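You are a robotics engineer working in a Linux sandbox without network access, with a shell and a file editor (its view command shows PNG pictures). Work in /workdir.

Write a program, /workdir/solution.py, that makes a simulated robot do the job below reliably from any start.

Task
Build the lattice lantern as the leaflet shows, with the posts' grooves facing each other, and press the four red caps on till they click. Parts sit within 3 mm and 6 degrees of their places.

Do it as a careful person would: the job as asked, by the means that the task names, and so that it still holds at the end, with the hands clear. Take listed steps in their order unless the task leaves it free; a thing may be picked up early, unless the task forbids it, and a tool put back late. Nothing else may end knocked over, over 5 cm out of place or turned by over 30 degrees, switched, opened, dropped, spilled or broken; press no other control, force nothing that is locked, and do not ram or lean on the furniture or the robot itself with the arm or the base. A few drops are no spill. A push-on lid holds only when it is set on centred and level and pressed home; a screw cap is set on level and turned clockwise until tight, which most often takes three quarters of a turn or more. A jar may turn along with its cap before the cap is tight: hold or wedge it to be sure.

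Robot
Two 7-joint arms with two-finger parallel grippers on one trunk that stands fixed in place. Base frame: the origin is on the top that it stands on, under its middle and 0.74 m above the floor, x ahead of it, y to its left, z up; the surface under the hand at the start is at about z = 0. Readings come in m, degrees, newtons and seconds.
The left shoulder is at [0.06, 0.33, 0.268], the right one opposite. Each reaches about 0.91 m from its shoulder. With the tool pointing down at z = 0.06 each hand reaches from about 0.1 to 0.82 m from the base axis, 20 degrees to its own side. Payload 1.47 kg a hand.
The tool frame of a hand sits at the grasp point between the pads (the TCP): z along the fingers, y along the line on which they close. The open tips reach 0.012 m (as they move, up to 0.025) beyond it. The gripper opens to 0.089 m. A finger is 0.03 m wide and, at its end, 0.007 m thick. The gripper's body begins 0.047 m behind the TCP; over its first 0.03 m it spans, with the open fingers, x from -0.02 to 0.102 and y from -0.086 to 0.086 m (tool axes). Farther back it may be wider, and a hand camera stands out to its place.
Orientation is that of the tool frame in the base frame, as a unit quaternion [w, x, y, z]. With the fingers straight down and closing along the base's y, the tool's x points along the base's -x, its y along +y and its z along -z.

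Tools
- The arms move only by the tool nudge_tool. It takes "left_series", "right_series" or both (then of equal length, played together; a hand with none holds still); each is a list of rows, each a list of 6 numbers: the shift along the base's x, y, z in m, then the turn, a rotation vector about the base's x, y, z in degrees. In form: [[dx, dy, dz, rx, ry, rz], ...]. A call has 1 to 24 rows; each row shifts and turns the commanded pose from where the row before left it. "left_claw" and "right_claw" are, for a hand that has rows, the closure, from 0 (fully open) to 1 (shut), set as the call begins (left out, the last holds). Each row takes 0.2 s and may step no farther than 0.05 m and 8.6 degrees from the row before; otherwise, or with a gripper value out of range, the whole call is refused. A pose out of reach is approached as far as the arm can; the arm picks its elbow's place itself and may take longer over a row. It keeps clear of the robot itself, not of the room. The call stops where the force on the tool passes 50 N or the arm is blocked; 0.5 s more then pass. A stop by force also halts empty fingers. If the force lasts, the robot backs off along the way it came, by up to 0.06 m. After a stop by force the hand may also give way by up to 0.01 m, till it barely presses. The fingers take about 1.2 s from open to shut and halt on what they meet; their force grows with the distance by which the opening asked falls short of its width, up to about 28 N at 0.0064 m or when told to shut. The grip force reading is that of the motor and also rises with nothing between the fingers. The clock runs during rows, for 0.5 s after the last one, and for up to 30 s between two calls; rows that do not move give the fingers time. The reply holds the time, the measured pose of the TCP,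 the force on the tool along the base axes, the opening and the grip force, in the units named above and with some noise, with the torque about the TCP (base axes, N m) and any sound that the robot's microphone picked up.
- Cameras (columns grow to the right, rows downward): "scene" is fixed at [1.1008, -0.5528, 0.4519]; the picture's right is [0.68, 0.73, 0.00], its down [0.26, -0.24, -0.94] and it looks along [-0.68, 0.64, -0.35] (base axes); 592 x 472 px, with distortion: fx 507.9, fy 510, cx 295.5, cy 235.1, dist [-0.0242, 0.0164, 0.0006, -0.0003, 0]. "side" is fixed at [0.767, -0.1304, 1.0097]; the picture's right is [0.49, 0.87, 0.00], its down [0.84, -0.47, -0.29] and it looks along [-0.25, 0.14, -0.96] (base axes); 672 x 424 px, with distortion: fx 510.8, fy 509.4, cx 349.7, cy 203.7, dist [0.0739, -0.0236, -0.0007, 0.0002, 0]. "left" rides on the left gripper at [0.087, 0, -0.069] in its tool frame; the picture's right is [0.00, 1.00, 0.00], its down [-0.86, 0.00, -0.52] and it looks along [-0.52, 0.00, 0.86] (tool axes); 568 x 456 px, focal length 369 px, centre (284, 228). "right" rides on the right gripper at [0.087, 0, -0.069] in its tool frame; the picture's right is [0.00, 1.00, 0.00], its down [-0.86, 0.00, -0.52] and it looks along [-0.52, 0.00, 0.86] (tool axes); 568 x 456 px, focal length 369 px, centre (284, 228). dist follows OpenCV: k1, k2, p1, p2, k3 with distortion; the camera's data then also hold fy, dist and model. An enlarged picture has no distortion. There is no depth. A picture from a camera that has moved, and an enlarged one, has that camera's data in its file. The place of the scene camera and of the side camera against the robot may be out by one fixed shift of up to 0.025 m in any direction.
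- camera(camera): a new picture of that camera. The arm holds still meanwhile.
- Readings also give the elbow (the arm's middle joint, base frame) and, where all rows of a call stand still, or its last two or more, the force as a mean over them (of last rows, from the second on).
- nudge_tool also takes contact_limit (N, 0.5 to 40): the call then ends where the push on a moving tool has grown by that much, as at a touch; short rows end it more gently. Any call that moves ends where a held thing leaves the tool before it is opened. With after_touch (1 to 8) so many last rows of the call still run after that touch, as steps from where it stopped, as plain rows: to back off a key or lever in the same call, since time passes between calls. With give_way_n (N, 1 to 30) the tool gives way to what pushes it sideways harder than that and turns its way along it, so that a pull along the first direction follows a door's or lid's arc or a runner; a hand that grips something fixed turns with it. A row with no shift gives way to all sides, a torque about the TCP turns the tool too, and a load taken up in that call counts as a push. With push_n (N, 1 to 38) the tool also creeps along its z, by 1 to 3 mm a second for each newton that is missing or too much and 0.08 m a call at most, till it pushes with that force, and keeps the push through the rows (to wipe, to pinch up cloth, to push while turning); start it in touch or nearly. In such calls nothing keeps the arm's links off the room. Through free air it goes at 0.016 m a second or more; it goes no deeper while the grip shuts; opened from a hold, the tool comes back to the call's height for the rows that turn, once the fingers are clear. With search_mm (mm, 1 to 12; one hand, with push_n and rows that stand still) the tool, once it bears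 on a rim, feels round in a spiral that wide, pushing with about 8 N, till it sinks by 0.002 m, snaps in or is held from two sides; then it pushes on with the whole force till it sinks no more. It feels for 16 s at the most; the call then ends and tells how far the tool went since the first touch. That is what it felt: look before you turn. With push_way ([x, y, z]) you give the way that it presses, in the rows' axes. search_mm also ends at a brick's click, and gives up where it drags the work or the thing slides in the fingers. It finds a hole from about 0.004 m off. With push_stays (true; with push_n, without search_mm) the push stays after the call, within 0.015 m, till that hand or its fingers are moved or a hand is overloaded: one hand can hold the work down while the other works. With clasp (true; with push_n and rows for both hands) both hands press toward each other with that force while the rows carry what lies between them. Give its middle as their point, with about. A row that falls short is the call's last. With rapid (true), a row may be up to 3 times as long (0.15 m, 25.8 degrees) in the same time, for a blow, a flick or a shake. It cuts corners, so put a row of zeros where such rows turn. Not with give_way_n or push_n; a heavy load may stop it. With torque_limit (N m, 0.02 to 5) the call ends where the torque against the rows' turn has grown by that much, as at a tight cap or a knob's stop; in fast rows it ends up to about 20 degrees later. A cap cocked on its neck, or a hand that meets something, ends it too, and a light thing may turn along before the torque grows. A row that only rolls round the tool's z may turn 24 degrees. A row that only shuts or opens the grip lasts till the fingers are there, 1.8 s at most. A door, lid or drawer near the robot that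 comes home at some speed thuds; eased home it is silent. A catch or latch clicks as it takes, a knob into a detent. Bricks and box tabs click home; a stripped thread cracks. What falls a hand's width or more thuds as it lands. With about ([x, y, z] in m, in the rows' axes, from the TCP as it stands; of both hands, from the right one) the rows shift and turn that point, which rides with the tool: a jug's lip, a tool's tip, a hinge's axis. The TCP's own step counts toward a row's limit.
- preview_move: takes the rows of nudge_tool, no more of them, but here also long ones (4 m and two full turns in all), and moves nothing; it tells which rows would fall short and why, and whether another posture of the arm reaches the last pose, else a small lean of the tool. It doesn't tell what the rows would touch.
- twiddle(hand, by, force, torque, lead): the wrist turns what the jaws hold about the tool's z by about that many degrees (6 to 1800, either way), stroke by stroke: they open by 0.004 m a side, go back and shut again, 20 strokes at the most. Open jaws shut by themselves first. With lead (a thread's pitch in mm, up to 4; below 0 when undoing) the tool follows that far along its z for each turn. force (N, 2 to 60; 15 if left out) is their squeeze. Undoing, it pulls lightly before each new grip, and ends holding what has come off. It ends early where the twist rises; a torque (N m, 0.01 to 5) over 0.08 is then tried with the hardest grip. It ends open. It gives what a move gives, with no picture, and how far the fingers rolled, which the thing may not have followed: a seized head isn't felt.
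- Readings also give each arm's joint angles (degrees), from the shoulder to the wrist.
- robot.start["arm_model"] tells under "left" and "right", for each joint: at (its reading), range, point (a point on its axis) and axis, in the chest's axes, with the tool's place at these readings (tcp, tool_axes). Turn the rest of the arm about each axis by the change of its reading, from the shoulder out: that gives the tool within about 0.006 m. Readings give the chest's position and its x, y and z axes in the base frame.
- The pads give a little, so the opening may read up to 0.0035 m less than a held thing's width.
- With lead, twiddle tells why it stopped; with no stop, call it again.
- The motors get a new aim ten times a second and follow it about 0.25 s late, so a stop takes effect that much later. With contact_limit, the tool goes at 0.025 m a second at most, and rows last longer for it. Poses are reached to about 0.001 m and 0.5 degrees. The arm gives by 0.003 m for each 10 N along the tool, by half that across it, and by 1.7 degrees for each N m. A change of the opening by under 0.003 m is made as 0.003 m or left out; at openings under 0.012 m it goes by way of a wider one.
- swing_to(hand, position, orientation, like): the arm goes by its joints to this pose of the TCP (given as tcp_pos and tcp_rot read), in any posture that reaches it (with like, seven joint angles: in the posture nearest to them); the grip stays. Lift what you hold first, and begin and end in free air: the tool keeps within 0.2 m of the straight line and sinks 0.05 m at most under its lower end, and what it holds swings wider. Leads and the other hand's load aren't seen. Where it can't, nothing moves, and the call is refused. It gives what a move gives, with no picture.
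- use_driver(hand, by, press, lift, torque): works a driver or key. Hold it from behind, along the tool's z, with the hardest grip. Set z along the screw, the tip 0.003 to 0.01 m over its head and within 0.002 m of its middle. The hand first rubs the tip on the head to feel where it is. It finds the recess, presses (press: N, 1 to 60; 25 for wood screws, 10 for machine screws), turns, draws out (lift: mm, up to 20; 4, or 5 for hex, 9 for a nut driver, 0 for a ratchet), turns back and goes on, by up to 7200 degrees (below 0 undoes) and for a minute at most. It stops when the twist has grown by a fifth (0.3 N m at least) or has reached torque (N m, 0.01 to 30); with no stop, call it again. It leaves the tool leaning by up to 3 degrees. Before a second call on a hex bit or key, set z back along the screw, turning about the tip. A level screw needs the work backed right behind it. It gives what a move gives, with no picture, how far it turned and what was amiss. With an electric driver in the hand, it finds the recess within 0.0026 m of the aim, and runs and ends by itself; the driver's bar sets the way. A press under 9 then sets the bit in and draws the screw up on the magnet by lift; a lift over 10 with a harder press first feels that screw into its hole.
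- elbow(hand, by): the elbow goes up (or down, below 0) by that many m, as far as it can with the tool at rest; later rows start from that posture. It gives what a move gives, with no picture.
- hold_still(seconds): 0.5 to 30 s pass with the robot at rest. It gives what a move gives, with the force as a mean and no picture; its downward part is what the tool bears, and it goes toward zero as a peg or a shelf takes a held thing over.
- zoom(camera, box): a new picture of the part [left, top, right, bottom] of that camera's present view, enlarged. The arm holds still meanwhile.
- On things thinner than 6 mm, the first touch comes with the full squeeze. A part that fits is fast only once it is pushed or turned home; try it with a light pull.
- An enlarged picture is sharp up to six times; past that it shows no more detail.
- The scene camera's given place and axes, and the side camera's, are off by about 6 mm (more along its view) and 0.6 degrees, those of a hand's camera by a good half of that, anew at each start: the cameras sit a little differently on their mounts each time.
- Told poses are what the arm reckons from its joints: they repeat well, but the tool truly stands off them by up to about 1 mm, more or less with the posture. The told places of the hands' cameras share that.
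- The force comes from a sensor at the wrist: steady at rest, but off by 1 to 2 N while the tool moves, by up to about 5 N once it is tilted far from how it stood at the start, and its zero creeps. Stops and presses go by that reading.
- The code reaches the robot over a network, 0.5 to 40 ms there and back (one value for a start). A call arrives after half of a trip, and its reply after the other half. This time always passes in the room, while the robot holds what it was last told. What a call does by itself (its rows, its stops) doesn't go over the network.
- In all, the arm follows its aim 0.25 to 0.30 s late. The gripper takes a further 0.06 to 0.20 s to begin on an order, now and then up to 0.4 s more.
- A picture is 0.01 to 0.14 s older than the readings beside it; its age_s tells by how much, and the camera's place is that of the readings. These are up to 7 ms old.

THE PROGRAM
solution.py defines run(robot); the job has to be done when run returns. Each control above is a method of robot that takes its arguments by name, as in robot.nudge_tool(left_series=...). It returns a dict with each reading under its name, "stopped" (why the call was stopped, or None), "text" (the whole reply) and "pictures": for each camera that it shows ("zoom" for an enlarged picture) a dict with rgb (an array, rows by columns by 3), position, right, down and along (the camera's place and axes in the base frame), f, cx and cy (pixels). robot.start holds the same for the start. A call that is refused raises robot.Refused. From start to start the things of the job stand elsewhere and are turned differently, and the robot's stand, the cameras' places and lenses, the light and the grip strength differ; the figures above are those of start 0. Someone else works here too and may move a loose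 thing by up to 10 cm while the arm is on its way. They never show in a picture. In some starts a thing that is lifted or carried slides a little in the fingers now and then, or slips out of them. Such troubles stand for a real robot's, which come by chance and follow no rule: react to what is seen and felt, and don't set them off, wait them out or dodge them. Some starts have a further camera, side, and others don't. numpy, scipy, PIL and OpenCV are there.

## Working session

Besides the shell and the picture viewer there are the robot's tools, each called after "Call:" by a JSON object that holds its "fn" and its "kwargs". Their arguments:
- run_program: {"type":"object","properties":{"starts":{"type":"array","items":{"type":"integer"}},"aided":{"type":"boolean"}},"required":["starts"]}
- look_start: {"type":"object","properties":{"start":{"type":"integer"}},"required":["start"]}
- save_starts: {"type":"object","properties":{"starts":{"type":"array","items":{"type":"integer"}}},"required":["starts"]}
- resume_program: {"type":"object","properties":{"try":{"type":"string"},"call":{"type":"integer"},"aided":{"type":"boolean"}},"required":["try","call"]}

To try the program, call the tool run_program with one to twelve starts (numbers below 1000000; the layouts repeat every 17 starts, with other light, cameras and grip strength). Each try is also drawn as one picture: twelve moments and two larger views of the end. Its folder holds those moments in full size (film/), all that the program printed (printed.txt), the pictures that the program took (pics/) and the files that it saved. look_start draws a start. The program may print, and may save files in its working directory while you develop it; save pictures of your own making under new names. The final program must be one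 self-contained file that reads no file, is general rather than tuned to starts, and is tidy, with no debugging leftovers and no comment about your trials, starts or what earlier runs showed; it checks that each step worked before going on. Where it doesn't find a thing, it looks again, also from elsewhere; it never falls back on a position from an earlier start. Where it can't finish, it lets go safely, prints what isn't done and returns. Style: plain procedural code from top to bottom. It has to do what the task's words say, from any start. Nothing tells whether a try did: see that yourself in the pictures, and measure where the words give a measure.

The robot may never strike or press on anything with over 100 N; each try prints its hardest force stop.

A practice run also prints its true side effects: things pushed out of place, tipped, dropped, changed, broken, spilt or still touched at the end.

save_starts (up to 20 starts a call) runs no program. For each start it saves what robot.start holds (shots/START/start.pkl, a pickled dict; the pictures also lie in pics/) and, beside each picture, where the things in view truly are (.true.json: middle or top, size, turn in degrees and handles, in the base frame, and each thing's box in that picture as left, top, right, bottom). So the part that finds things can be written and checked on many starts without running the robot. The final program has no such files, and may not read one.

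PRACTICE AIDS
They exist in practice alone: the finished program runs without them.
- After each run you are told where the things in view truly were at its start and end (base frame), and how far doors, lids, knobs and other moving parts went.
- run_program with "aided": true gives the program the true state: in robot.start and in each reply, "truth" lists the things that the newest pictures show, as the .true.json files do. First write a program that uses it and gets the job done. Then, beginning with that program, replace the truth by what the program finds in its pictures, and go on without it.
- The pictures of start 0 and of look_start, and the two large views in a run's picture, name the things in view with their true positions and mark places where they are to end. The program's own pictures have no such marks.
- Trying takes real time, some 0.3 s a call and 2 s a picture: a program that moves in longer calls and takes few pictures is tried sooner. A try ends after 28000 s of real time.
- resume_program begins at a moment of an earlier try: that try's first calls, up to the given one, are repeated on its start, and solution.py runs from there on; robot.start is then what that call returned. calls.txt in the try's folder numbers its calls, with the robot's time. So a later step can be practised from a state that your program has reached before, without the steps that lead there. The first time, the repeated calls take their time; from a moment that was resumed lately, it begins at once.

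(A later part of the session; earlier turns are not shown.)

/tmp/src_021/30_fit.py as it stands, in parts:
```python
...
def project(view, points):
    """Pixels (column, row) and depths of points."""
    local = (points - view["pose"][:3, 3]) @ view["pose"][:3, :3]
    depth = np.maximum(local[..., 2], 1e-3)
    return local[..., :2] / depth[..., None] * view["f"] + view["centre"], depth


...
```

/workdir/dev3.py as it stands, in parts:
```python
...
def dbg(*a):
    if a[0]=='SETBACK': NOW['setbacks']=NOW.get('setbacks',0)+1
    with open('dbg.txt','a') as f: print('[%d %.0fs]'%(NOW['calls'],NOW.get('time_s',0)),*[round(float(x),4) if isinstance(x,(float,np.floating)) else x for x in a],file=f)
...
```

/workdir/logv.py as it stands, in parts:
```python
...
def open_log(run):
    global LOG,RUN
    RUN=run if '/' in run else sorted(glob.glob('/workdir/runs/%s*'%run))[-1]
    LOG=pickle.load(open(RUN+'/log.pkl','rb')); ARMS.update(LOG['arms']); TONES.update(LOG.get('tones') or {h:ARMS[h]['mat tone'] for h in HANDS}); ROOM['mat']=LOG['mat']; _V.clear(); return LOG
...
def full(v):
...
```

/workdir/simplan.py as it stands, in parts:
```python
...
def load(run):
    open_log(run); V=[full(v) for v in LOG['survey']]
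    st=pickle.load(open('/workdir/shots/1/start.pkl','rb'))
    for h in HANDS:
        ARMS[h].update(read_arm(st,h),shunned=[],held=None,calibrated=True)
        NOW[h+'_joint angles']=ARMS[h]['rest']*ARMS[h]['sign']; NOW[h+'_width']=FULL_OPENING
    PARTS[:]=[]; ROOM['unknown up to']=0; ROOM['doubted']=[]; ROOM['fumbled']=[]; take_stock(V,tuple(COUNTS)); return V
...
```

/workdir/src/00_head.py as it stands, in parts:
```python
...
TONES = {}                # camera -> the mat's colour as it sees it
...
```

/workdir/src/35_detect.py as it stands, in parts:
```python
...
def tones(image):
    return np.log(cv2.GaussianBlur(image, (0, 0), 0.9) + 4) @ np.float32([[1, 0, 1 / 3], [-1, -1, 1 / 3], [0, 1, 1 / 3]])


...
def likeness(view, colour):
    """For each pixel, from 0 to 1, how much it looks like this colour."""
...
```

View /workdir/v/a.png

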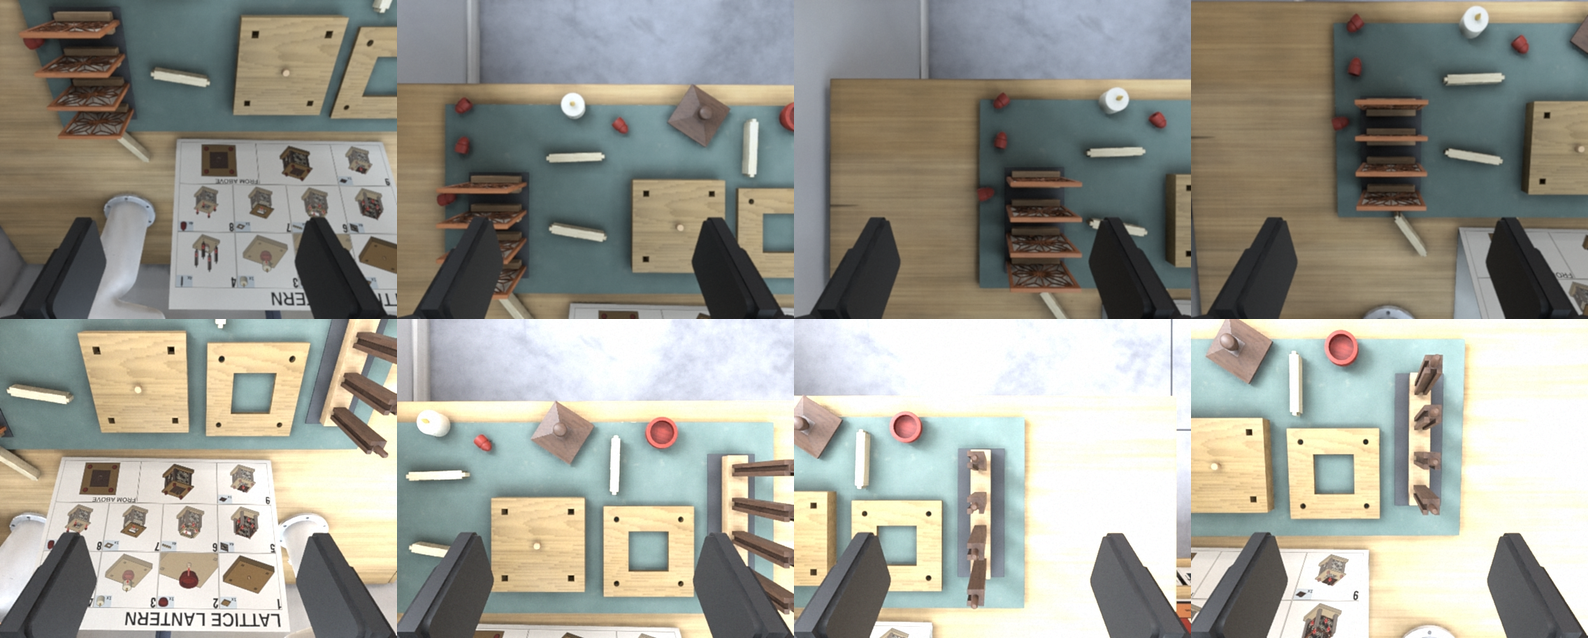

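```bash
cd /workdir && ls shots | wc -l && ls shots | sort -n | tr '\n' ' ' && python - <<'E'
exec(open('logv.py').read())
L=open_log('022_start51')
V=[full(v) for v in L['survey']]
ims=[]
for v in V[4:]:
    ims.append(np.uint8(np.stack([likeness(v,'oak'),likeness(v,'maple'),likeness(v,'white')],2)[...,::-1]*255))
for v in V[4:]:
    ims.append(np.uint8((v['image']>=250)[...,::-1]*255))
cv2.imwrite('v/a.png',cv2.resize(np.vstack([np.hstack(ims[:4]),np.hstack(ims[4:])]),None,fx=.7,fy=.7,interpolation=cv2.INTER_AREA))
for v in V:
    for p in ([0.41,-0.11,0.022],[0.40,0.0,0.038],[0.555,-0.106,0.032],[0.42,-0.45,0],[0.52,-0.15,0.012],[0.608,-0.03,0.03]):
        px=project(v,np.array(p))[0]
        if 0<px[0]<560 and 0<px[1]<450:
            x,y=px.astype(int); c=v['image'][y-2:y+3,x-2:x+3].reshape(-1,3); print(v['camera'],p,c.mean(0),c.std(0),(tones(v['image'])[y,x]-TONES[v['camera']]))
E
```

```text
17
0 1 2 3 4 5 6 7 8 9 10 11 12 13 14 15 16 left [0.41, -0.11, 0.022] [179.88 163.32 129.72] [2.66 2.56 2.18] [ 0.29 -0.23  0.49]
left [0.4, 0.0, 0.038] [163.8  149.04 118.28] [2.19 2.01 1.93] [ 0.29 -0.23  0.39]
left [0.41, -0.11, 0.022] [184.68 167.68 132.44] [2.59 2.77 2.17] [ 0.29 -0.24  0.51]
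left [0.4, 0.0, 0.038] [168.76 152.64 121.44] [2.3  2.28 2.06] [ 0.29 -0.23  0.41]
left [0.555, -0.106, 0.032] [237.28 241.48 231.72] [1.   0.94 2.01] [ 0.18 -0.05  0.89]
left [0.52, -0.15, 0.012] [118.28 144.4  147.04] [1.43 1.44 1.84] [0.   0.   0.34]
left [0.608, -0.03, 0.03] [117.52 103.92  99.12] [3.07 3.22 3.61] [ 0.32 -0.05  0.1 ]
right [0.41, -0.11, 0.022] [252.72 223.04 172.76] [2.44 3.27 2.7 ] [ 0.28 -0.24  0.31]
right [0.4, 0.0, 0.038] [224.84 197.4  152.8 ] [2.87 2.76 2.74] [ 0.28 -0.24  0.19]
right [0.41, -0.11, 0.022] [253.44 226.36 173.52] [2.   3.64 3.66] [ 0.26 -0.25  0.31]
right [0.4, 0.0, 0.038] [228.84 199.32 152.84] [3.35 3.36 3.35] [ 0.29 -0.25  0.19]
right [0.555, -0.106, 0.032] [254.76 253.96 254.72] [0.51 1.08 0.53] [0.16 0.02 0.47]
right [0.52, -0.15, 0.012] [173.76 204.4  202.68] [2.08 2.19 2.38] [-0.   0.   0.2]
right [0.608, -0.03, 0.03] [121.08 104.32  97.28] [4.85 5.27 5.78] [ 0.29 -0.05 -0.37]
right [0.41, -0.11, 0.022] [60.96 60.96 61.72] [11.63 11.66 12.22] [ 0.17  0.02 -0.98]
right [0.555, -0.106, 0.032] [254.56 254.72 254.36] [0.7  0.53 0.84] [0.16 0.01 0.47]
right [0.42, -0.45, 0] [254.52 254.56 254.48] [0.81 0.98 1.02] [0.16 0.01 0.47]
right [0.52, -0.15, 0.012] [190.8  224.24 223.24] [2.33 2.01 2.42] [0.   0.01 0.3 ]
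right [0.608, -0.03, 0.03] [152.52 135.56 130.52] [13.33 14.22 16.  ] [ 0.27 -0.02 -0.11]
right [0.41, -0.11, 0.022] [253.32 236.68 183.24] [2.26 4.11 3.69] [ 0.22 -0.24  0.34]
right [0.4, 0.0, 0.038] [243.76 211.72 158.8 ] [4.15 3.72 3.78] [ 0.3  -0.26  0.25]
right [0.555, -0.106, 0.032] [254.   254.12 253.88] [0.98 1.03 1.11] [0.16 0.01 0.47]
right [0.42, -0.45, 0] [254.48 254.64 253.72] [1.02 0.79 1.69] [0.16 0.01 0.47]
right [0.52, -0.15, 0.012] [183.12 214.52 212.64] [1.99 1.9  1.87] [0.   0.   0.25]
right [0.608, -0.03, 0.03] [137.16 117.96 110.44] [7.09 8.03 9.23] [ 0.31 -0.05 -0.28]
```

View /workdir/v/a.png

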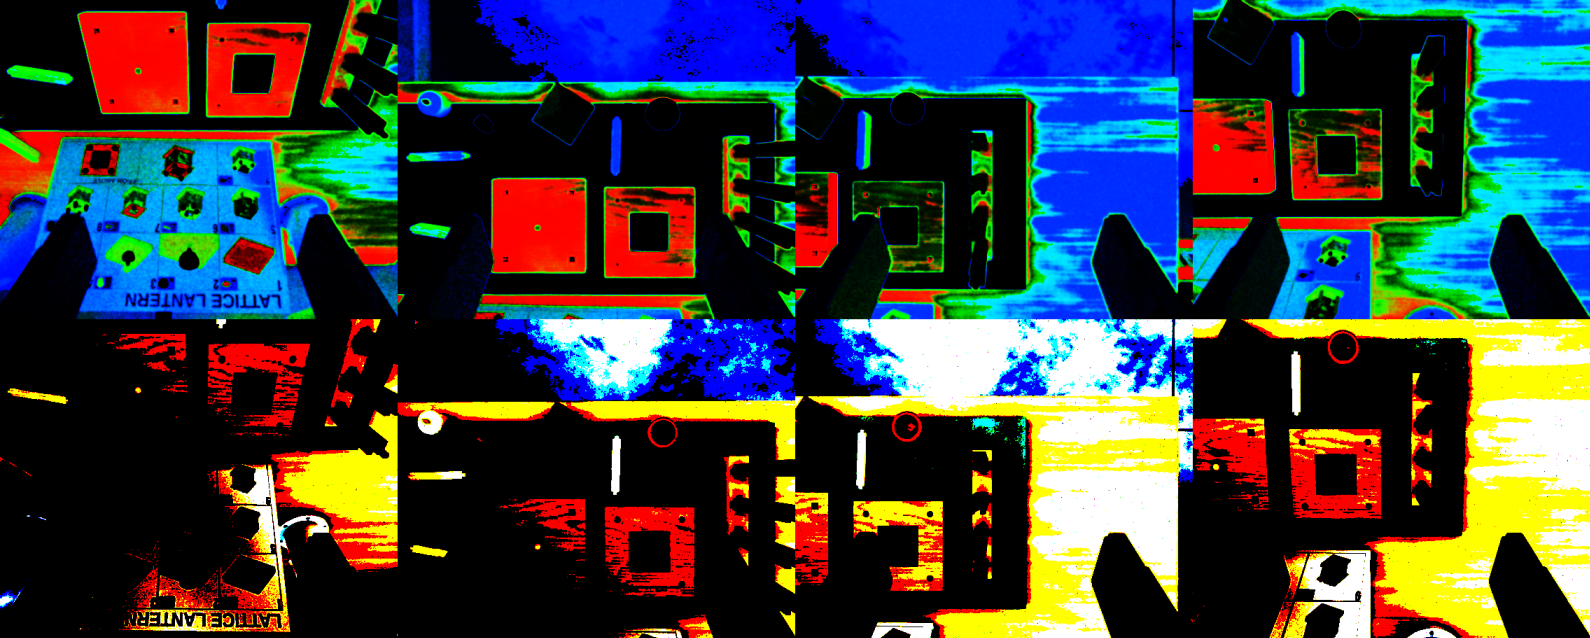

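```bash
cd /workdir && for s in 56; do grep -v 'checkpoint\|grooves\|scores\|stock' runs/022_start$s/dbg.txt | cut -c1-230 | grep -v ' hold \| host \|last look\|  scene\|push \|gripped' ; done | head -150
```

```text
[50 71s] calibrated right 6 6 0.6646 (1.9 -0.4 1.7|0.15 0.11 -0.13) part (410.3 -162.7 12.7|0.04 -0.06 90.25)
[70 96s] calibrated left 6 6 0.5365 (-1.2 1.5 3.9|-0.13 0.16 0.39) part (424.6 19.9 12.4|0.04 0.05 0.23)
[71 96s] scene camera (-3.5 -23.4 9.6|0.03 0.21 0.85) 0.89
[81 140s] measured cup (624.3 -355.4 12.1|-0.58 -0.44 0.00) -> (623.0 -356.9 12.7|-0.63 0.27 2.85) 
[91 155s] DELIVER cup seat 0 rise 0.0 q [ 44.  13.   0. 117.   0.  49.  73.]
[104 170s] lantern ('(-0.1 0.1 0.9|-0.01 -0.00 0.04)', 0.99) ('(-0.1 0.1 0.9|-0.01 -0.00 0.04)', 0.99)
[104 170s] seat cup sights [0. 0. 0.] moved [0. 0. 0.] 0.0 base 
[114 184s] feel (0, 0) off [ 0.2 -0.2 -0.2 -0.1  0.1 -0.4] sunk 6.8267 force [ 0.4  0.5 -0.3] [-7.  4.  0.]
[126 196s] lantern ('(-0.1 -0.2 0.7|-0.02 -0.01 0.01)', 0.99) ('(-0.1 -0.2 0.7|-0.02 -0.01 0.01)', 0.99)
[127 196s] seated cup [-0.2  0.6  0. ] 0.7264 [(1.91, 0.98, 0), (1.86, 0.98, 0.05), (1.71, 0.98, 0.2)] 
[136 211s] measured candle (509.1 157.5 13.7|0.55 0.50 0.00) -> (508.4 156.8 12.1|0.03 0.18 2.23) 
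[146 225s] DELIVER candle seat 0 rise 0.002 q [-40.   7.   0. 121.   0.  52. 139.]
[159 242s] lantern ('(-0.4 -0.4 0.2|-0.01 0.01 0.28)', 0.93) ('(-0.4 -0.4 0.2|-0.01 0.01 0.28)', 0.93)
[159 242s] seat candle sights [14.1 13.9 12.8] moved [-0.4  0.7  0.2] 0.4613 base 
[169 256s] feel (0, 0) off [-1.   0.1  0.2  0.1  0.1 -0.1] sunk 6.7615 force [-0.2  0.2  0. ] [-6.  6.  0.]
[181 267s] lantern ('(-0.5 0.1 0.4|-0.01 0.01 -0.22)', 0.98) ('(-0.5 0.1 0.4|-0.01 0.01 -0.22)', 0.99)
[182 267s] seated candle [ 0.1  0.6 -0.6] 0.8256 [(1.55, 0.9, 0), (1.49, 0.89, 0.05), (1.33, 0.89, 0.2)] 
[191 287s] measured post (547.4 -304.6 34.8|-0.21 -0.08 90.46) -> (546.3 -304.7 37.3|0.06 -0.11 89.85) 
[201 303s] DELIVER post seat 0 rise 0.0 q [ 43.  -7.   0. 127.   0.  60. 133.]
[202 305s] TEST DROP post (488.3 -149.6 180.7|0.25 -0.25 46.31)
[203 306s] SOUND heard thud
[205 309s] SETBACK test drop
[206 310s] SETBACK the post has left the fingers
[233 339s] lantern ('(0.8 0.5 1.4|0.00 -0.00 -0.19)', 0.85) ('(0.8 0.5 1.4|0.00 -0.00 -0.19)', 0.85)
[240 374s] measured post (493.5 -304.8 35.5|-0.25 -0.19 88.99) -> (492.2 -304.7 36.7|-0.02 -0.15 90.06) 
[250 390s] DELIVER post seat 3 rise 0.0 q [  52.    8.    0.  109.    0.   63. -128.]
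[262 403s] lantern ('(-0.1 -0.1 1.0|-0.00 -0.01 0.18)', 0.98) ('(-0.1 -0.1 1.0|-0.00 -0.01 0.18)', 0.98)
[262 403s] seat post sights [10.8 10.   9.4] moved [0. 0. 0.] 0.0 base 
[272 417s] feel (0, 0) off [-0.1  0.6  0.1 -0.2  0.3 -0.2] sunk 6.1302 force [ 0.5  0.5 -0.2] [ 1. -6.  2.]
[285 430s] lantern ('(-0.0 -0.1 1.1|-0.01 -0.00 0.05)', 0.97) ('(-0.0 -0.1 1.1|-0.01 -0.00 0.05)', 0.97)
[286 430s] seated post [ 0.2  0.5 -0.2] 0.4778 [(1.77, 0.93, 0), (1.72, 0.93, 0.05), (1.57, 0.93, 0.2)] 
[294 446s] measured post (439.1 -305.2 34.9|-0.13 -0.13 89.30) -> (438.6 -304.7 37.2|-0.04 -0.15 89.86) 
[304 462s] DELIVER post seat 1 rise 0.0 q [ 35.   9.   0. 108.   0.  63.  35.]
[314 473s] lantern ('(-0.1 0.1 0.8|0.00 -0.00 0.02)', 0.96) ('(-0.1 0.1 0.8|0.00 -0.00 0.02)', 0.96)
[314 473s] seat post sights [10.8 10.   9.3] moved [0. 0. 0.] 0.0 base 
[324 486s] feel (0, 0) off [ 0.1 -0.6  0.  -0.3 -0.1 -0.1] sunk -0.7837 force [0.  0.2 0.6] [-7.  0.  2.]
[331 495s] feel (0, 1) off [-0.3  0.2 -0.2  0.2  0.3 -0.1] sunk 5.7949 force [ 0.5 -0.6  0.6] [-21. -10.   3.]
[344 509s] lantern ('(-0.2 0.5 0.9|0.01 -0.00 0.06)', 0.92) ('(-0.2 0.5 0.9|0.01 -0.00 0.06)', 0.92)
[345 509s] seated post [-0.2  0.2  0.6] 1.3502 [(1.87, 0.98, 0), (1.81, 0.97, 0.05), (1.66, 0.97, 0.2)] 
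[352 520s] measured post (385.0 -305.3 34.9|-0.30 -0.09 178.58) -> (384.5 -304.7 36.6|0.04 -0.11 89.97) 
[352 520s] SETBACK the post lies otherwise than it seemed
[359 530s] measured post (384.5 -304.7 36.6|0.04 -0.11 89.97) -> (384.5 -304.4 36.9|0.02 -0.20 89.66) 
[369 545s] DELIVER post seat 2 rise 0.0 q [ 48.  33.   0.  72. -10.  86. -40.]
[381 557s] lantern ('(-0.1 0.1 1.0|0.00 0.01 -0.07)', 0.93) ('(-0.1 0.1 1.0|0.00 0.01 -0.07)', 0.93)
[381 557s] seat post sights [11.5 10.6] moved [0. 0. 0.] 0.0 base 
[391 570s] feel (0, 0) off [-0.1 -0.4 -0.2  0.2  0.1 -0.2] sunk 2.8308 force [0.  0.  0.3] [-6. -5.  4.]
[398 580s] feel (0, 1) off [ 0.3 -0.3 -0.2  0.   0.1 -0.3] sunk 5.6033 force [ 0.8 -0.2  0. ] [5. 2. 2.]
[411 593s] lantern ('(0.1 0.0 0.9|-0.00 0.01 0.06)', 0.93) ('(0.1 -0.0 0.9|-0.00 0.01 0.06)', 0.93)
[412 593s] seated post [ 0.   0.  -0.1] 0.2485 [(1.82, 0.96, 0), (1.77, 0.96, 0.05), (1.62, 0.96, 0.2)] 
[420 603s] measured post (525.0 -167.9 23.1|84.12 38.88 39.60) -> (525.3 -169.0 22.5|83.75 38.95 39.25) 
[430 617s] DELIVER post seat 0 rise 0.0 q [   5.   13.    0.  137. -103.  -63.   35.]
[433 621s] REFUSED swing_to a move was refused: it found no way there; nothing moved
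[433 621s] REFUSED swing_to a move was refused: it found no way there; nothing moved
[445 634s] lantern ('(-0.3 -0.6 0.9|0.00 -0.01 0.10)', 0.93) ('(-0.3 -0.6 0.9|0.00 -0.01 0.09)', 0.93)
[445 634s] seat post sights [6.3 0.  0. ] moved [0. 0. 0.] 0.0 base 
[455 649s] feel (0, 0) off [ 0.2 -0.8  0.2  0.1  0.   0.5] sunk 5.7977 force [-0.3  0.2 -0.7] [ 4.  2. -5.]
[468 662s] lantern ('(-0.3 -0.1 0.9|-0.00 -0.00 -0.05)', 0.93) ('(-0.3 -0.1 0.9|-0.00 -0.00 -0.05)', 0.94)
[469 662s] seated post [-0.1  0.3 -0.1] 179.8045 [(1.79, 0.96, 0.05), (1.68, 0.8, 0), (1.47, 0.79, 0.2)] 
[469 662s] SETBACK the post does not sit right
[478 676s] measured post (371.0 -34.1 38.6|0.16 0.33 -179.39) -> (371.0 -34.3 39.0|-0.04 -0.05 -179.43) 
[488 692s] DELIVER post seat 0 rise 0.0 q [ -50.    3.    0.  116.    0.   62. -140.]
[499 705s] lantern ('(-0.2 0.4 0.5|-0.00 0.00 0.02)', 0.96) ('(-0.2 0.4 0.5|-0.00 0.00 0.02)', 0.96)
[499 705s] seat post sights [8.5 8.8 8.2] moved [0. 0. 0.] 0.0 base 
[509 719s] feel (0, 0) off [-0.4 -0.  -0.1  0.1  0.1  0.2] sunk 6.3634 force [ 0.8 -0.8 -0.4] [-4.  6.  1.]
[522 732s] lantern ('(-0.2 0.0 1.2|0.00 0.01 0.36)', 0.88) ('(-0.2 0.0 1.1|0.00 0.01 0.37)', 0.89)
[523 732s] seated post [-0.3  0.8 -0.4] 0.3739 [(1.72, 0.93, 0), (1.66, 0.93, 0.05), (1.52, 0.93, 0.2)] 
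[531 747s] measured panel (442.1 326.5 16.7|1.63 -0.18 90.15) -> (444.3 324.6 16.4|-0.23 0.01 90.18) 
[541 762s] DELIVER panel seat 3 rise 0.0 q [ -45.   -8.    0.  114.    0.   74. -136.]
[543 767s] TEST DROP panel (405.8 75.8 207.0|1.26 0.56 -122.10)
[544 768s] SOUND heard thud
[546 771s] SETBACK test drop
[547 772s] SETBACK the panel has left the fingers
[573 798s] lantern ('(1.3 -0.2 0.9|0.00 -0.00 -0.51)', 0.8) ('(1.3 -0.2 0.9|0.00 -0.00 -0.51)', 0.8)
[581 836s] measured panel (491.4 325.2 17.7|0.39 -0.03 90.29) -> (492.4 324.6 16.5|-0.23 -0.09 90.16) 
[591 851s] DELIVER panel seat 3 rise 0.0 q [-45.  -7.   0. 113.   0.  74.  45.]
[601 862s] lantern ('(-0.7 -0.1 0.8|-0.00 0.00 0.19)', 0.91) ('(-0.7 -0.1 0.8|-0.00 0.00 0.19)', 0.91)
[601 862s] seat panel sights [9.1 8.2 7.6] moved [-0.2  1.  -0.3] -0.0375 base 
[611 875s] feel (0, 0) off [ 0.5  0.7 -0.7 -0.1 -0.1 -0. ] sunk -0.3061 force [-0.5 -0.1  0.7] [1. 7. 1.]
[618 883s] feel (0, 1) off [ 0.5 -0.1  0.3 -0.3  0.3 -0. ] sunk -0.305 force [-0.3  0.   0.2] [ 5. 10.  1.]
[625 892s] feel (0, -1) off [-0.6  0.1  0.5 -0.  -0.2 -0. ] sunk 5.815 force [0.1 0.2 0.4] [-3.  8.  1.]
[641 912s] lantern ('(0.2 0.2 0.6|-0.00 0.00 -0.03)', 0.92) ('(0.2 0.2 0.6|-0.01 0.00 -0.03)', 0.92)
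[642 912s] seated panel [-0.5 -0.  -0.4] 0.502 [(1.41, 0.96, 0), (1.37, 0.96, 0.05), (1.21, 0.96, 0.2)] 
[651 933s] measured panel (346.2 325.2 17.1|1.33 0.60 90.08) -> (348.2 325.8 17.9|0.29 -0.47 90.09) 
[661 948s] DELIVER panel seat 1 rise 0.0 q [ 45.  23.   0.  74. -10.  93. 135.]
[662 950s] TEST DROP panel (384.0 250.3 190.3|1.09 9.52 44.88)
[663 951s] SOUND heard thud
[665 954s] SETBACK test drop
[666 955s] SETBACK the panel has left the fingers
[694 984s] lantern ('(0.0 -0.2 0.1|0.00 0.00 -0.12)', 0.85) ('(0.0 -0.2 0.1|0.00 -0.00 -0.11)', 0.86)
[702 1023s] measured panel (393.6 324.9 20.2|1.77 1.14 89.71) -> (396.1 324.9 16.4|-0.11 -0.14 90.07) 
[712 1038s] DELIVER panel seat 1 rise 0.0 q [ -31.    2.    0.  106.  -14.   65. -117.]
[724 1052s] lantern ('(-0.7 -0.4 -0.6|0.00 0.01 -0.04)', 0.9) ('(-0.7 -0.4 -0.6|0.00 0.01 -0.04)', 0.9)
[724 1052s] seat panel sights [10.4  9.5  8.1] moved [-0.   0.4  0.3] -0.0623 base 
[734 1067s] feel (0, 0) off [-0.3  0.5  0.2  0.3  0.  -0.3] sunk 6.0587 force [-0.2  0.7 -0.2] [-4.  5.  1.]
[750 1086s] lantern ('(0.1 -0.0 0.2|0.00 0.00 0.17)', 0.88) ('(0.1 -0.0 0.3|0.00 0.00 0.16)', 0.87)
[751 1086s] seated panel [ 0.1  0.  -0.1] 0.2135 [(1.34, 0.96, 0), (1.28, 0.95, 0.05), (1.14, 0.96, 0.2)] 
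[761 1108s] measured panel (402.6 30.9 78.9|-93.86 -23.14 -56.78) -> (403.7 31.5 78.0|-93.05 -23.46 -56.28) 
[771 1125s] DELIVER panel seat 0 rise 0.0 q [-45.   7.   0.  93.   0.  80. 134.]
[782 1136s] lantern ('(3.9 0.0 0.7|-0.00 0.00 -0.06)', 0.8) ('(3.9 0.0 0.6|-0.00 -0.00 -0.06)', 0.81)
[782 1136s] seat panel sights [12.8  9.2  7.3] moved [-0.1  0.7  0.6] -0.0652 base 
[792 1150s] feel (0, 0) off [-0.1 -0.6  0.4  0.3 -0.1 -0.2] sunk 5.7991 force [ 0.3  0.  -0.3] [ 1. 14.  1.]
[808 1170s] lantern ('(0.1 0.2 0.4|-0.00 -0.00 -0.07)', 0.85) ('(0.1 0.2 0.4|-0.00 -0.00 -0.06)', 0.83)
[809 1170s] seated panel [0.  0.1 0.2] 0.5432 [(1.52, 0.94, 0), (1.47, 0.94, 0.05), (1.32, 0.94, 0.2)] 
[819 1189s] measured panel (486.0 337.0 36.2|86.99 30.29 29.82) -> (485.4 336.5 35.5|86.39 30.27 29.94) 
[829 1203s] DELIVER panel seat 2 rise 0.01 q [  57.   -1.    0.  111.  -30.   57. -110.]
[839 1213s] lantern ('(0.0 -0.2 1.3|-0.02 -0.00 0.17)', 0.86) ('(0.0 -0.3 1.3|-0.02 -0.00 0.17)', 0.86)
[839 1213s] seat panel sights [5.4 4.9 4.5] moved [-0.1  1.  -0.3] -0.1928 base 
[849 1228s] feel (0, 0) off [ 0.1  0.3 -0.   0.1 -0.   0.1] sunk 6.1764 force [ 0.   0.  -0.1] [ 4. -8.  7.]
[865 1247s] lantern ('(1.0 0.2 0.4|0.00 0.01 -0.10)', 0.84) ('(1.0 0.2 0.4|0.00 0.01 -0.11)', 0.83)
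[866 1247s] seated panel [-0.   0.2 -0.1] 0.4105 [(1.2, 0.95, 0), (0.98, 0.93, 0.2), (0.59, 0.53, 0.05)] 
```

View /workdir/runs/022_start56/film.png

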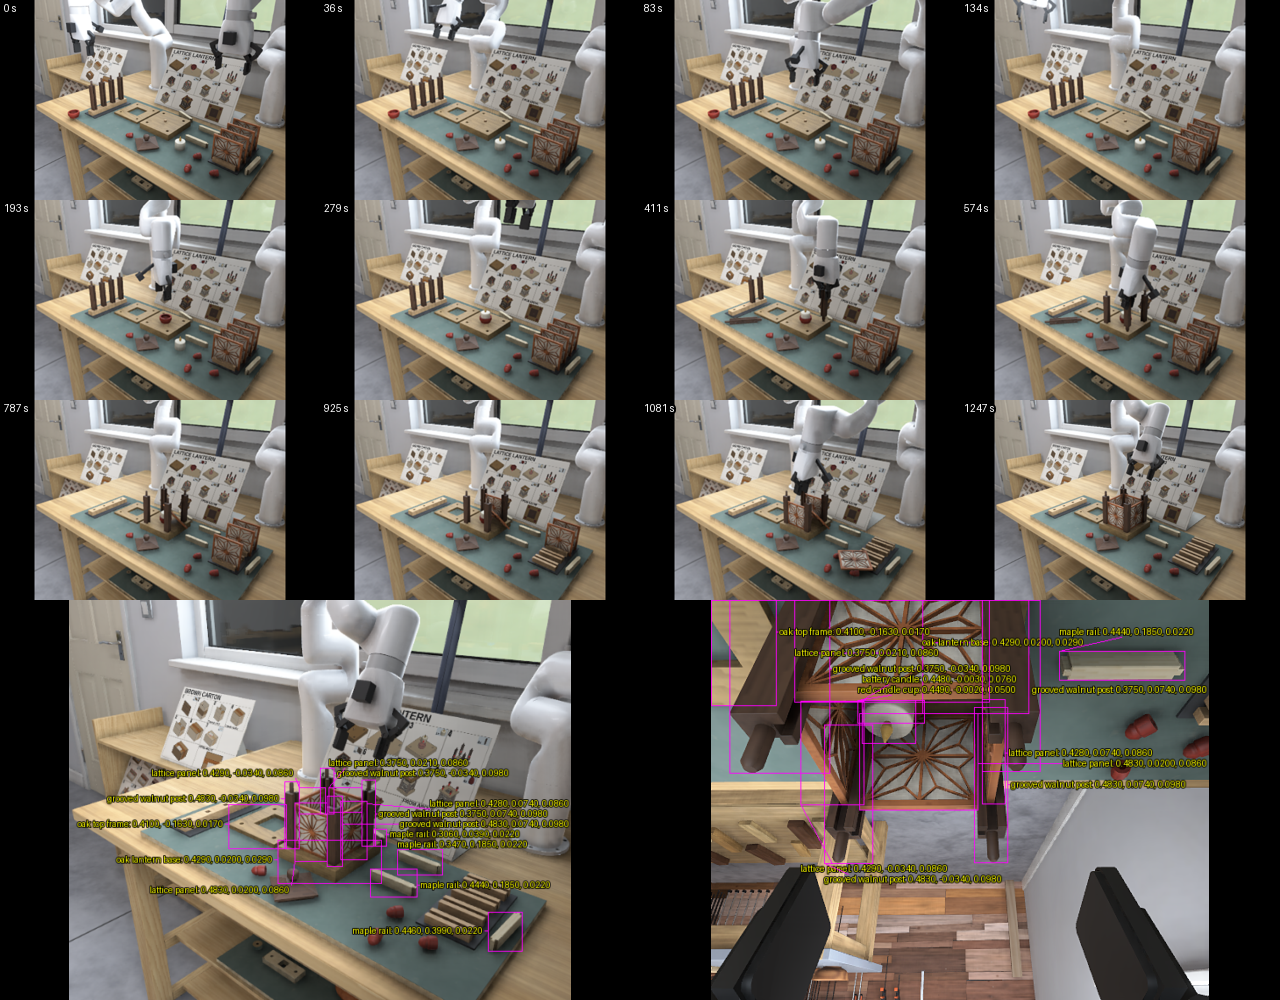

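```bash
cd /workdir && grep -v 'checkpoint\|grooves\|scores' runs/022_start62/dbg.txt | cut -c1-230 | grep -v ' hold \| host \|last look\|  scene\|push \|gripped\|feel\|lantern (\| seat post' | grep -v 'stock [^p]\|stock panel' | sed -n '/TEST DROP/,$p' | head -50; echo; grep -v 'checkpoint\|grooves\|scores' runs/022_start53/dbg.txt | cut -c1-230 | grep -v ' hold \| host \|last look\|  scene\|push \|gripped\|feel\|lantern (\| seat p' | grep -v 'stock [^p]\|stock post' | sed -n '/TEST DROP panel/,$p' | head -24
```

```text
[349 478s] TEST DROP post (485.5 -152.8 293.0|-0.33 -1.50 131.87)
[350 479s] SOUND heard thud
[352 482s] SETBACK test drop
[353 483s] SETBACK the post has left the fingers
[380 511s] stock post 1 of 1 (531.7 -175.8 22.0|69.93 67.77 67.84)
[387 539s] measured post (531.7 -175.8 22.0|69.93 67.77 67.84) -> (530.8 -176.6 22.2|126.28 -2.16 126.34) 
[387 539s] SETBACK the post lies otherwise than it seemed
[394 545s] measured post (530.8 -176.6 22.2|126.28 -2.16 126.34) -> (531.2 -176.5 22.3|126.17 -1.94 126.28) 
[404 559s] LAY DOWN (531.2 -176.5 22.3|126.17 -1.94 126.28) 0.0
[420 578s] measured post (531.2 -176.5 22.3|126.17 -1.94 126.28) -> (531.1 -176.2 22.5|125.79 -2.07 126.36) 
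[430 591s] LAY DOWN (531.1 -176.2 22.5|125.79 -2.07 126.36) 0.0
[446 610s] measured post (531.1 -176.2 22.5|125.79 -2.07 126.36) -> (530.7 -176.9 21.8|126.60 -1.78 126.21) 
[456 623s] LAY DOWN (530.7 -176.9 21.8|126.60 -1.78 126.21) 0.0
[472 642s] measured post (530.7 -176.9 21.8|126.60 -1.78 126.21) -> (531.2 -176.9 22.4|126.36 -1.54 126.51) 
[482 656s] LAY DOWN (531.2 -176.9 22.4|126.36 -1.54 126.51) 0.0
[498 675s] measured post (531.2 -176.9 22.4|126.36 -1.54 126.51) -> (531.2 -177.0 21.8|126.71 -1.00 126.70) 
[508 689s] LAY DOWN (531.2 -177.0 21.8|126.71 -1.00 126.70) 0.0
[524 708s] measured post (531.2 -177.0 21.8|126.71 -1.00 126.70) -> (531.1 -177.1 22.3|126.67 -0.57 126.92) 
[534 721s] LAY DOWN (531.1 -177.1 22.3|126.67 -0.57 126.92) 0.0
[550 740s] measured post (531.1 -177.1 22.3|126.67 -0.57 126.92) -> (530.9 -177.4 22.3|126.81 -0.62 126.88) 
[560 753s] LAY DOWN (530.9 -177.4 22.3|126.81 -0.62 126.88) 0.0
[576 772s] measured post (530.9 -177.4 22.3|126.81 -0.62 126.88) -> (531.6 -177.2 22.0|126.82 -0.60 126.89) 
[586 785s] LAY DOWN (531.6 -177.2 22.0|126.82 -0.60 126.89) 0.0
[602 804s] measured post (531.6 -177.2 22.0|126.82 -0.60 126.89) -> (531.8 -176.8 22.0|127.01 -0.83 126.70) 
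[612 818s] LAY DOWN (531.8 -176.8 22.0|127.01 -0.83 126.70) 0.0
[628 837s] measured post (531.8 -176.8 22.0|127.01 -0.83 126.70) -> (531.6 -176.7 20.5|126.90 -0.90 126.94) 
[638 850s] LAY DOWN (531.6 -176.7 20.5|126.90 -0.90 126.94) 0.0
[654 870s] measured post (531.6 -176.7 20.5|126.90 -0.90 126.94) -> (531.0 -177.4 22.3|126.93 0.07 127.09) 
[664 883s] LAY DOWN (531.0 -177.4 22.3|126.93 0.07 127.09) 0.0
[680 902s] measured post (531.0 -177.4 22.3|126.93 0.07 127.09) -> (531.2 -178.0 22.0|127.20 0.08 127.06) 
[690 916s] LAY DOWN (531.2 -178.0 22.0|127.20 0.08 127.06) 0.0
[706 935s] measured post (531.2 -178.0 22.0|127.20 0.08 127.06) -> (531.7 -178.1 21.8|-127.34 -0.50 -126.97) 
[716 948s] LAY DOWN (531.7 -178.1 21.8|-127.34 -0.50 -126.97) 0.0
[732 967s] measured post (531.7 -178.1 21.8|-127.34 -0.50 -126.97) -> (531.9 -177.1 21.7|-127.31 -0.47 -127.11) 
[742 980s] LAY DOWN (531.9 -177.1 21.7|-127.31 -0.47 -127.11) 0.0
[758 999s] measured post (531.9 -177.1 21.7|-127.31 -0.47 -127.11) -> (532.5 -177.0 22.3|-126.95 -0.98 -127.12) 
[768 1012s] LAY DOWN (532.5 -177.0 22.3|-126.95 -0.98 -127.12) 0.0
[784 1032s] measured post (532.5 -177.0 22.3|-126.95 -0.98 -127.12) -> (532.1 -176.8 22.0|-127.24 -0.52 -126.96) 
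[794 1045s] LAY DOWN (532.1 -176.8 22.0|-127.24 -0.52 -126.96) 0.0
[810 1064s] measured post (532.1 -176.8 22.0|-127.24 -0.52 -126.96) -> (532.5 -176.5 22.1|-127.26 -0.50 -127.13) 
[820 1077s] LAY DOWN (532.5 -176.5 22.1|-127.26 -0.50 -127.13) 0.0
[836 1096s] measured post (532.5 -176.5 22.1|-127.26 -0.50 -127.13) -> (532.6 -177.3 21.9|-127.13 -0.65 -126.89) 
[846 1109s] LAY DOWN (532.6 -177.3 21.9|-127.13 -0.65 -126.89) 0.0
[862 1128s] measured post (532.6 -177.3 21.9|-127.13 -0.65 -126.89) -> (533.3 -177.4 22.1|-126.98 -0.94 -126.94) 
[872 1141s] LAY DOWN (533.3 -177.4 22.1|-126.98 -0.94 -126.94) 0.0
[888 1160s] measured post (533.3 -177.4 22.1|-126.98 -0.94 -126.94) -> (533.5 -177.0 22.0|-127.11 -1.02 -126.80) 
[898 1173s] LAY DOWN (533.5 -177.0 22.0|-127.11 -1.02 -126.80) 0.0
[914 1192s] measured post (533.5 -177.0 22.0|-127.11 -1.02 -126.80) -> (533.6 -176.8 21.5|-127.28 -0.60 -126.55) 
[924 1205s] LAY DOWN (533.6 -176.8 21.5|-127.28 -0.60 -126.55) 0.0

[532 738s] TEST DROP panel (483.8 239.2 224.2|0.47 -0.35 44.92)
[533 740s] SOUND heard thud
[534 741s] SOUND heard thud
[535 742s] SETBACK test drop
[536 743s] SETBACK the panel has left the fingers
[562 770s] stock panel 4 of 4 (443.5 325.2 18.2|0.73 -0.02 89.90) (393.3 326.7 17.5|2.44 0.28 89.76) (347.1 324.7 16.3|0.56 0.41 89.98) (398.3 324.4 31.2|24.86 -25.11 -87.47)
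[570 807s] measured panel (347.1 324.7 16.3|0.56 0.41 89.98) -> (349.3 324.7 16.8|-0.17 0.00 89.90) 
[578 826s] measured panel (398.3 324.4 31.2|24.86 -25.11 -87.47) -> 
[578 826s] SETBACK the panel is not where it was
[603 851s] stock panel 3 of 4 (443.9 323.9 17.4|-0.21 0.48 90.04) (393.8 325.8 17.4|2.07 0.43 89.63) (347.0 324.7 15.7|0.77 0.22 89.74)
[611 879s] measured panel (393.8 325.8 17.4|2.07 0.43 89.63) -> (396.9 324.6 17.2|0.10 -0.68 89.92) 
[621 894s] DELIVER panel seat 3 rise 0.0 q [ -45.   -8.    0.  114.    0.   74. -136.]
[658 937s] seated panel [ 0.6  0.  -0.1] 0.1797 [(1.29, 0.79, 0), (1.24, 0.8, 0.05), (1.09, 0.8, 0.2)] 
[667 952s] measured panel (347.0 324.7 15.7|0.77 0.22 89.74) -> (347.8 326.0 17.4|0.05 -0.35 90.23) 
[677 966s] DELIVER panel seat 1 rise 0.0 q [ 45.  23.   0.  75. -11.  93. 135.]
[720 1020s] seated panel [ 0.6  0.  -0.3] 0.5758 [(1.6, 0.94, 0), (1.57, 0.97, 0.05), (1.4, 0.95, 0.2)] 
[728 1031s] measured panel (443.9 323.9 17.4|-0.21 0.48 90.04) -> (445.1 324.1 17.1|-0.03 -0.61 89.99) 
[738 1045s] DELIVER panel seat 0 rise 0.0 q [-45.   7.   0.  97.   0.  76. -46.]
[796 1111s] seated panel [-0.   0.9  0.2] 0.3859 [(1.49, 0.96, 0), (1.44, 0.95, 0.05), (1.29, 0.96, 0.2)] 
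[796 1111s] SETBACK no panel is seen
[823 1144s] stock panel 0 of 1
[823 1144s] SETBACK no panel is seen
[849 1185s] stock panel 0 of 1
[849 1185s] SETBACK no panel is seen
```

```bash
cd /workdir && python - <<'E'
from PIL import Image
a=Image.open('runs/022_start62/film.png'); b=Image.open('runs/022_start53/film.png')
M=Image.new('RGB',(1280,1000)); M.paste(a.crop((0,400,1280,1000)),(0,0)); M.paste(b.crop((0,600,1280,1000)),(0,600)); M.save('v/a.png')
E
```

```text
(no output)
```

View /workdir/v/a.png

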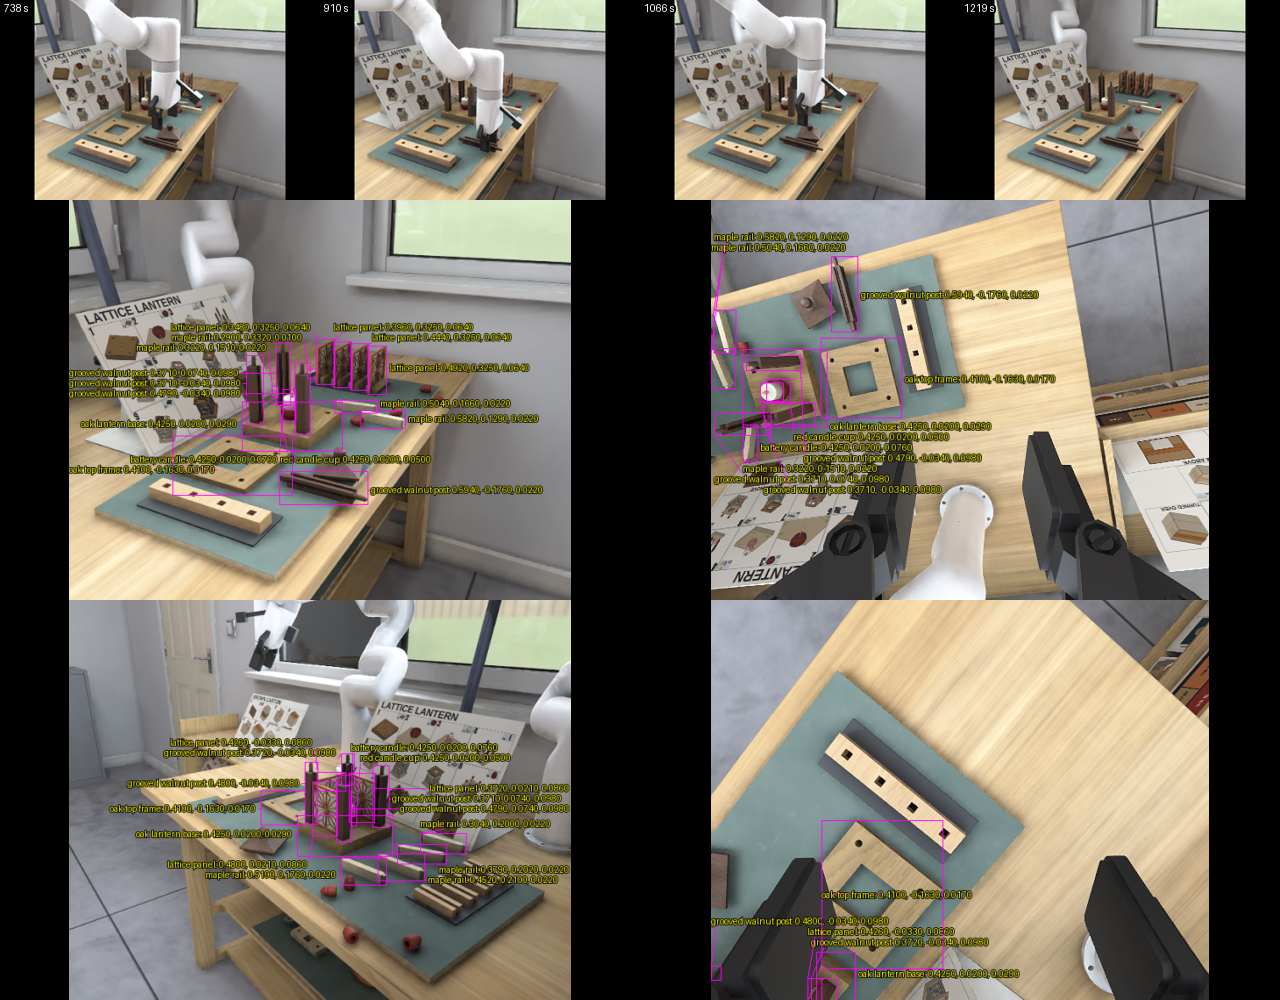

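```bash
cd /workdir && python - <<'E'
import glob,pickle,re,numpy as np
for d in sorted(glob.glob('runs/0*_start*')):
    try: t=open(d+'/dbg.txt').read().splitlines()
    except: continue
    if any('TEST DROP' in l for l in t) or any('resume' in l for l in t[:2]): continue
    for i,l in enumerate(t):
        if 'has left the fingers' in l:
            n=int(l[1:].split()[0])
            try: L=pickle.load(open(d+'/log.pkl','rb'))
            except: continue
            C=[c for c in L['calls'] if c[0]<=n]
            g=max(k for k,c in enumerate(C) if any(a.endswith('claw') and b==1.0 for a,b in c[2].items()))
            h='left' if 'left_claw' in C[g][2] else 'right'; w=C[g][3][h+'_width']
            k=next((k for k in range(g+1,len(C)) if C[k][3].get(h+'_width',w)<w-0.002 or C[k][3].get('stopped') and 'left' in C[k][3]['stopped']),len(C)-1)
            print(d[5:],l.split('the ')[1].split()[0],'grip',np.round(C[g][3][h+'_tcp_pos'],2),'before',np.round(C[k-1][3][h+'_tcp_pos'],2),'noticed',np.round(C[k][3][h+'_tcp_pos'],2),C[k][1],'| done' if 'is built' in open(d+'/printed.txt').read() else '| FAIL')
E
ls runs | grep -c start
```

```text
020_start47 roof grip [ 0.6  -0.04  0.06] before [ 0.6  -0.04  0.28] noticed [ 0.57 -0.01  0.29] swing_to | FAIL
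021_start38 post grip [ 0.44 -0.31  0.14] before [ 0.44 -0.31  0.41] noticed [ 0.5  -0.08  0.33] swing_to | FAIL
021_start38 post grip [ 0.54 -0.11  0.04] before [ 0.54 -0.11  0.04] noticed [ 0.54 -0.11  0.09] nudge_tool | FAIL
021_start50 rail grip [0.35 0.26 0.04] before [0.35 0.26 0.04] noticed [0.35 0.26 0.11] nudge_tool | FAIL
021_start50 frame grip [ 0.4  -0.02  0.04] before [ 0.4  -0.02  0.22] noticed [0.42 0.16 0.32] swing_to | FAIL
60
```

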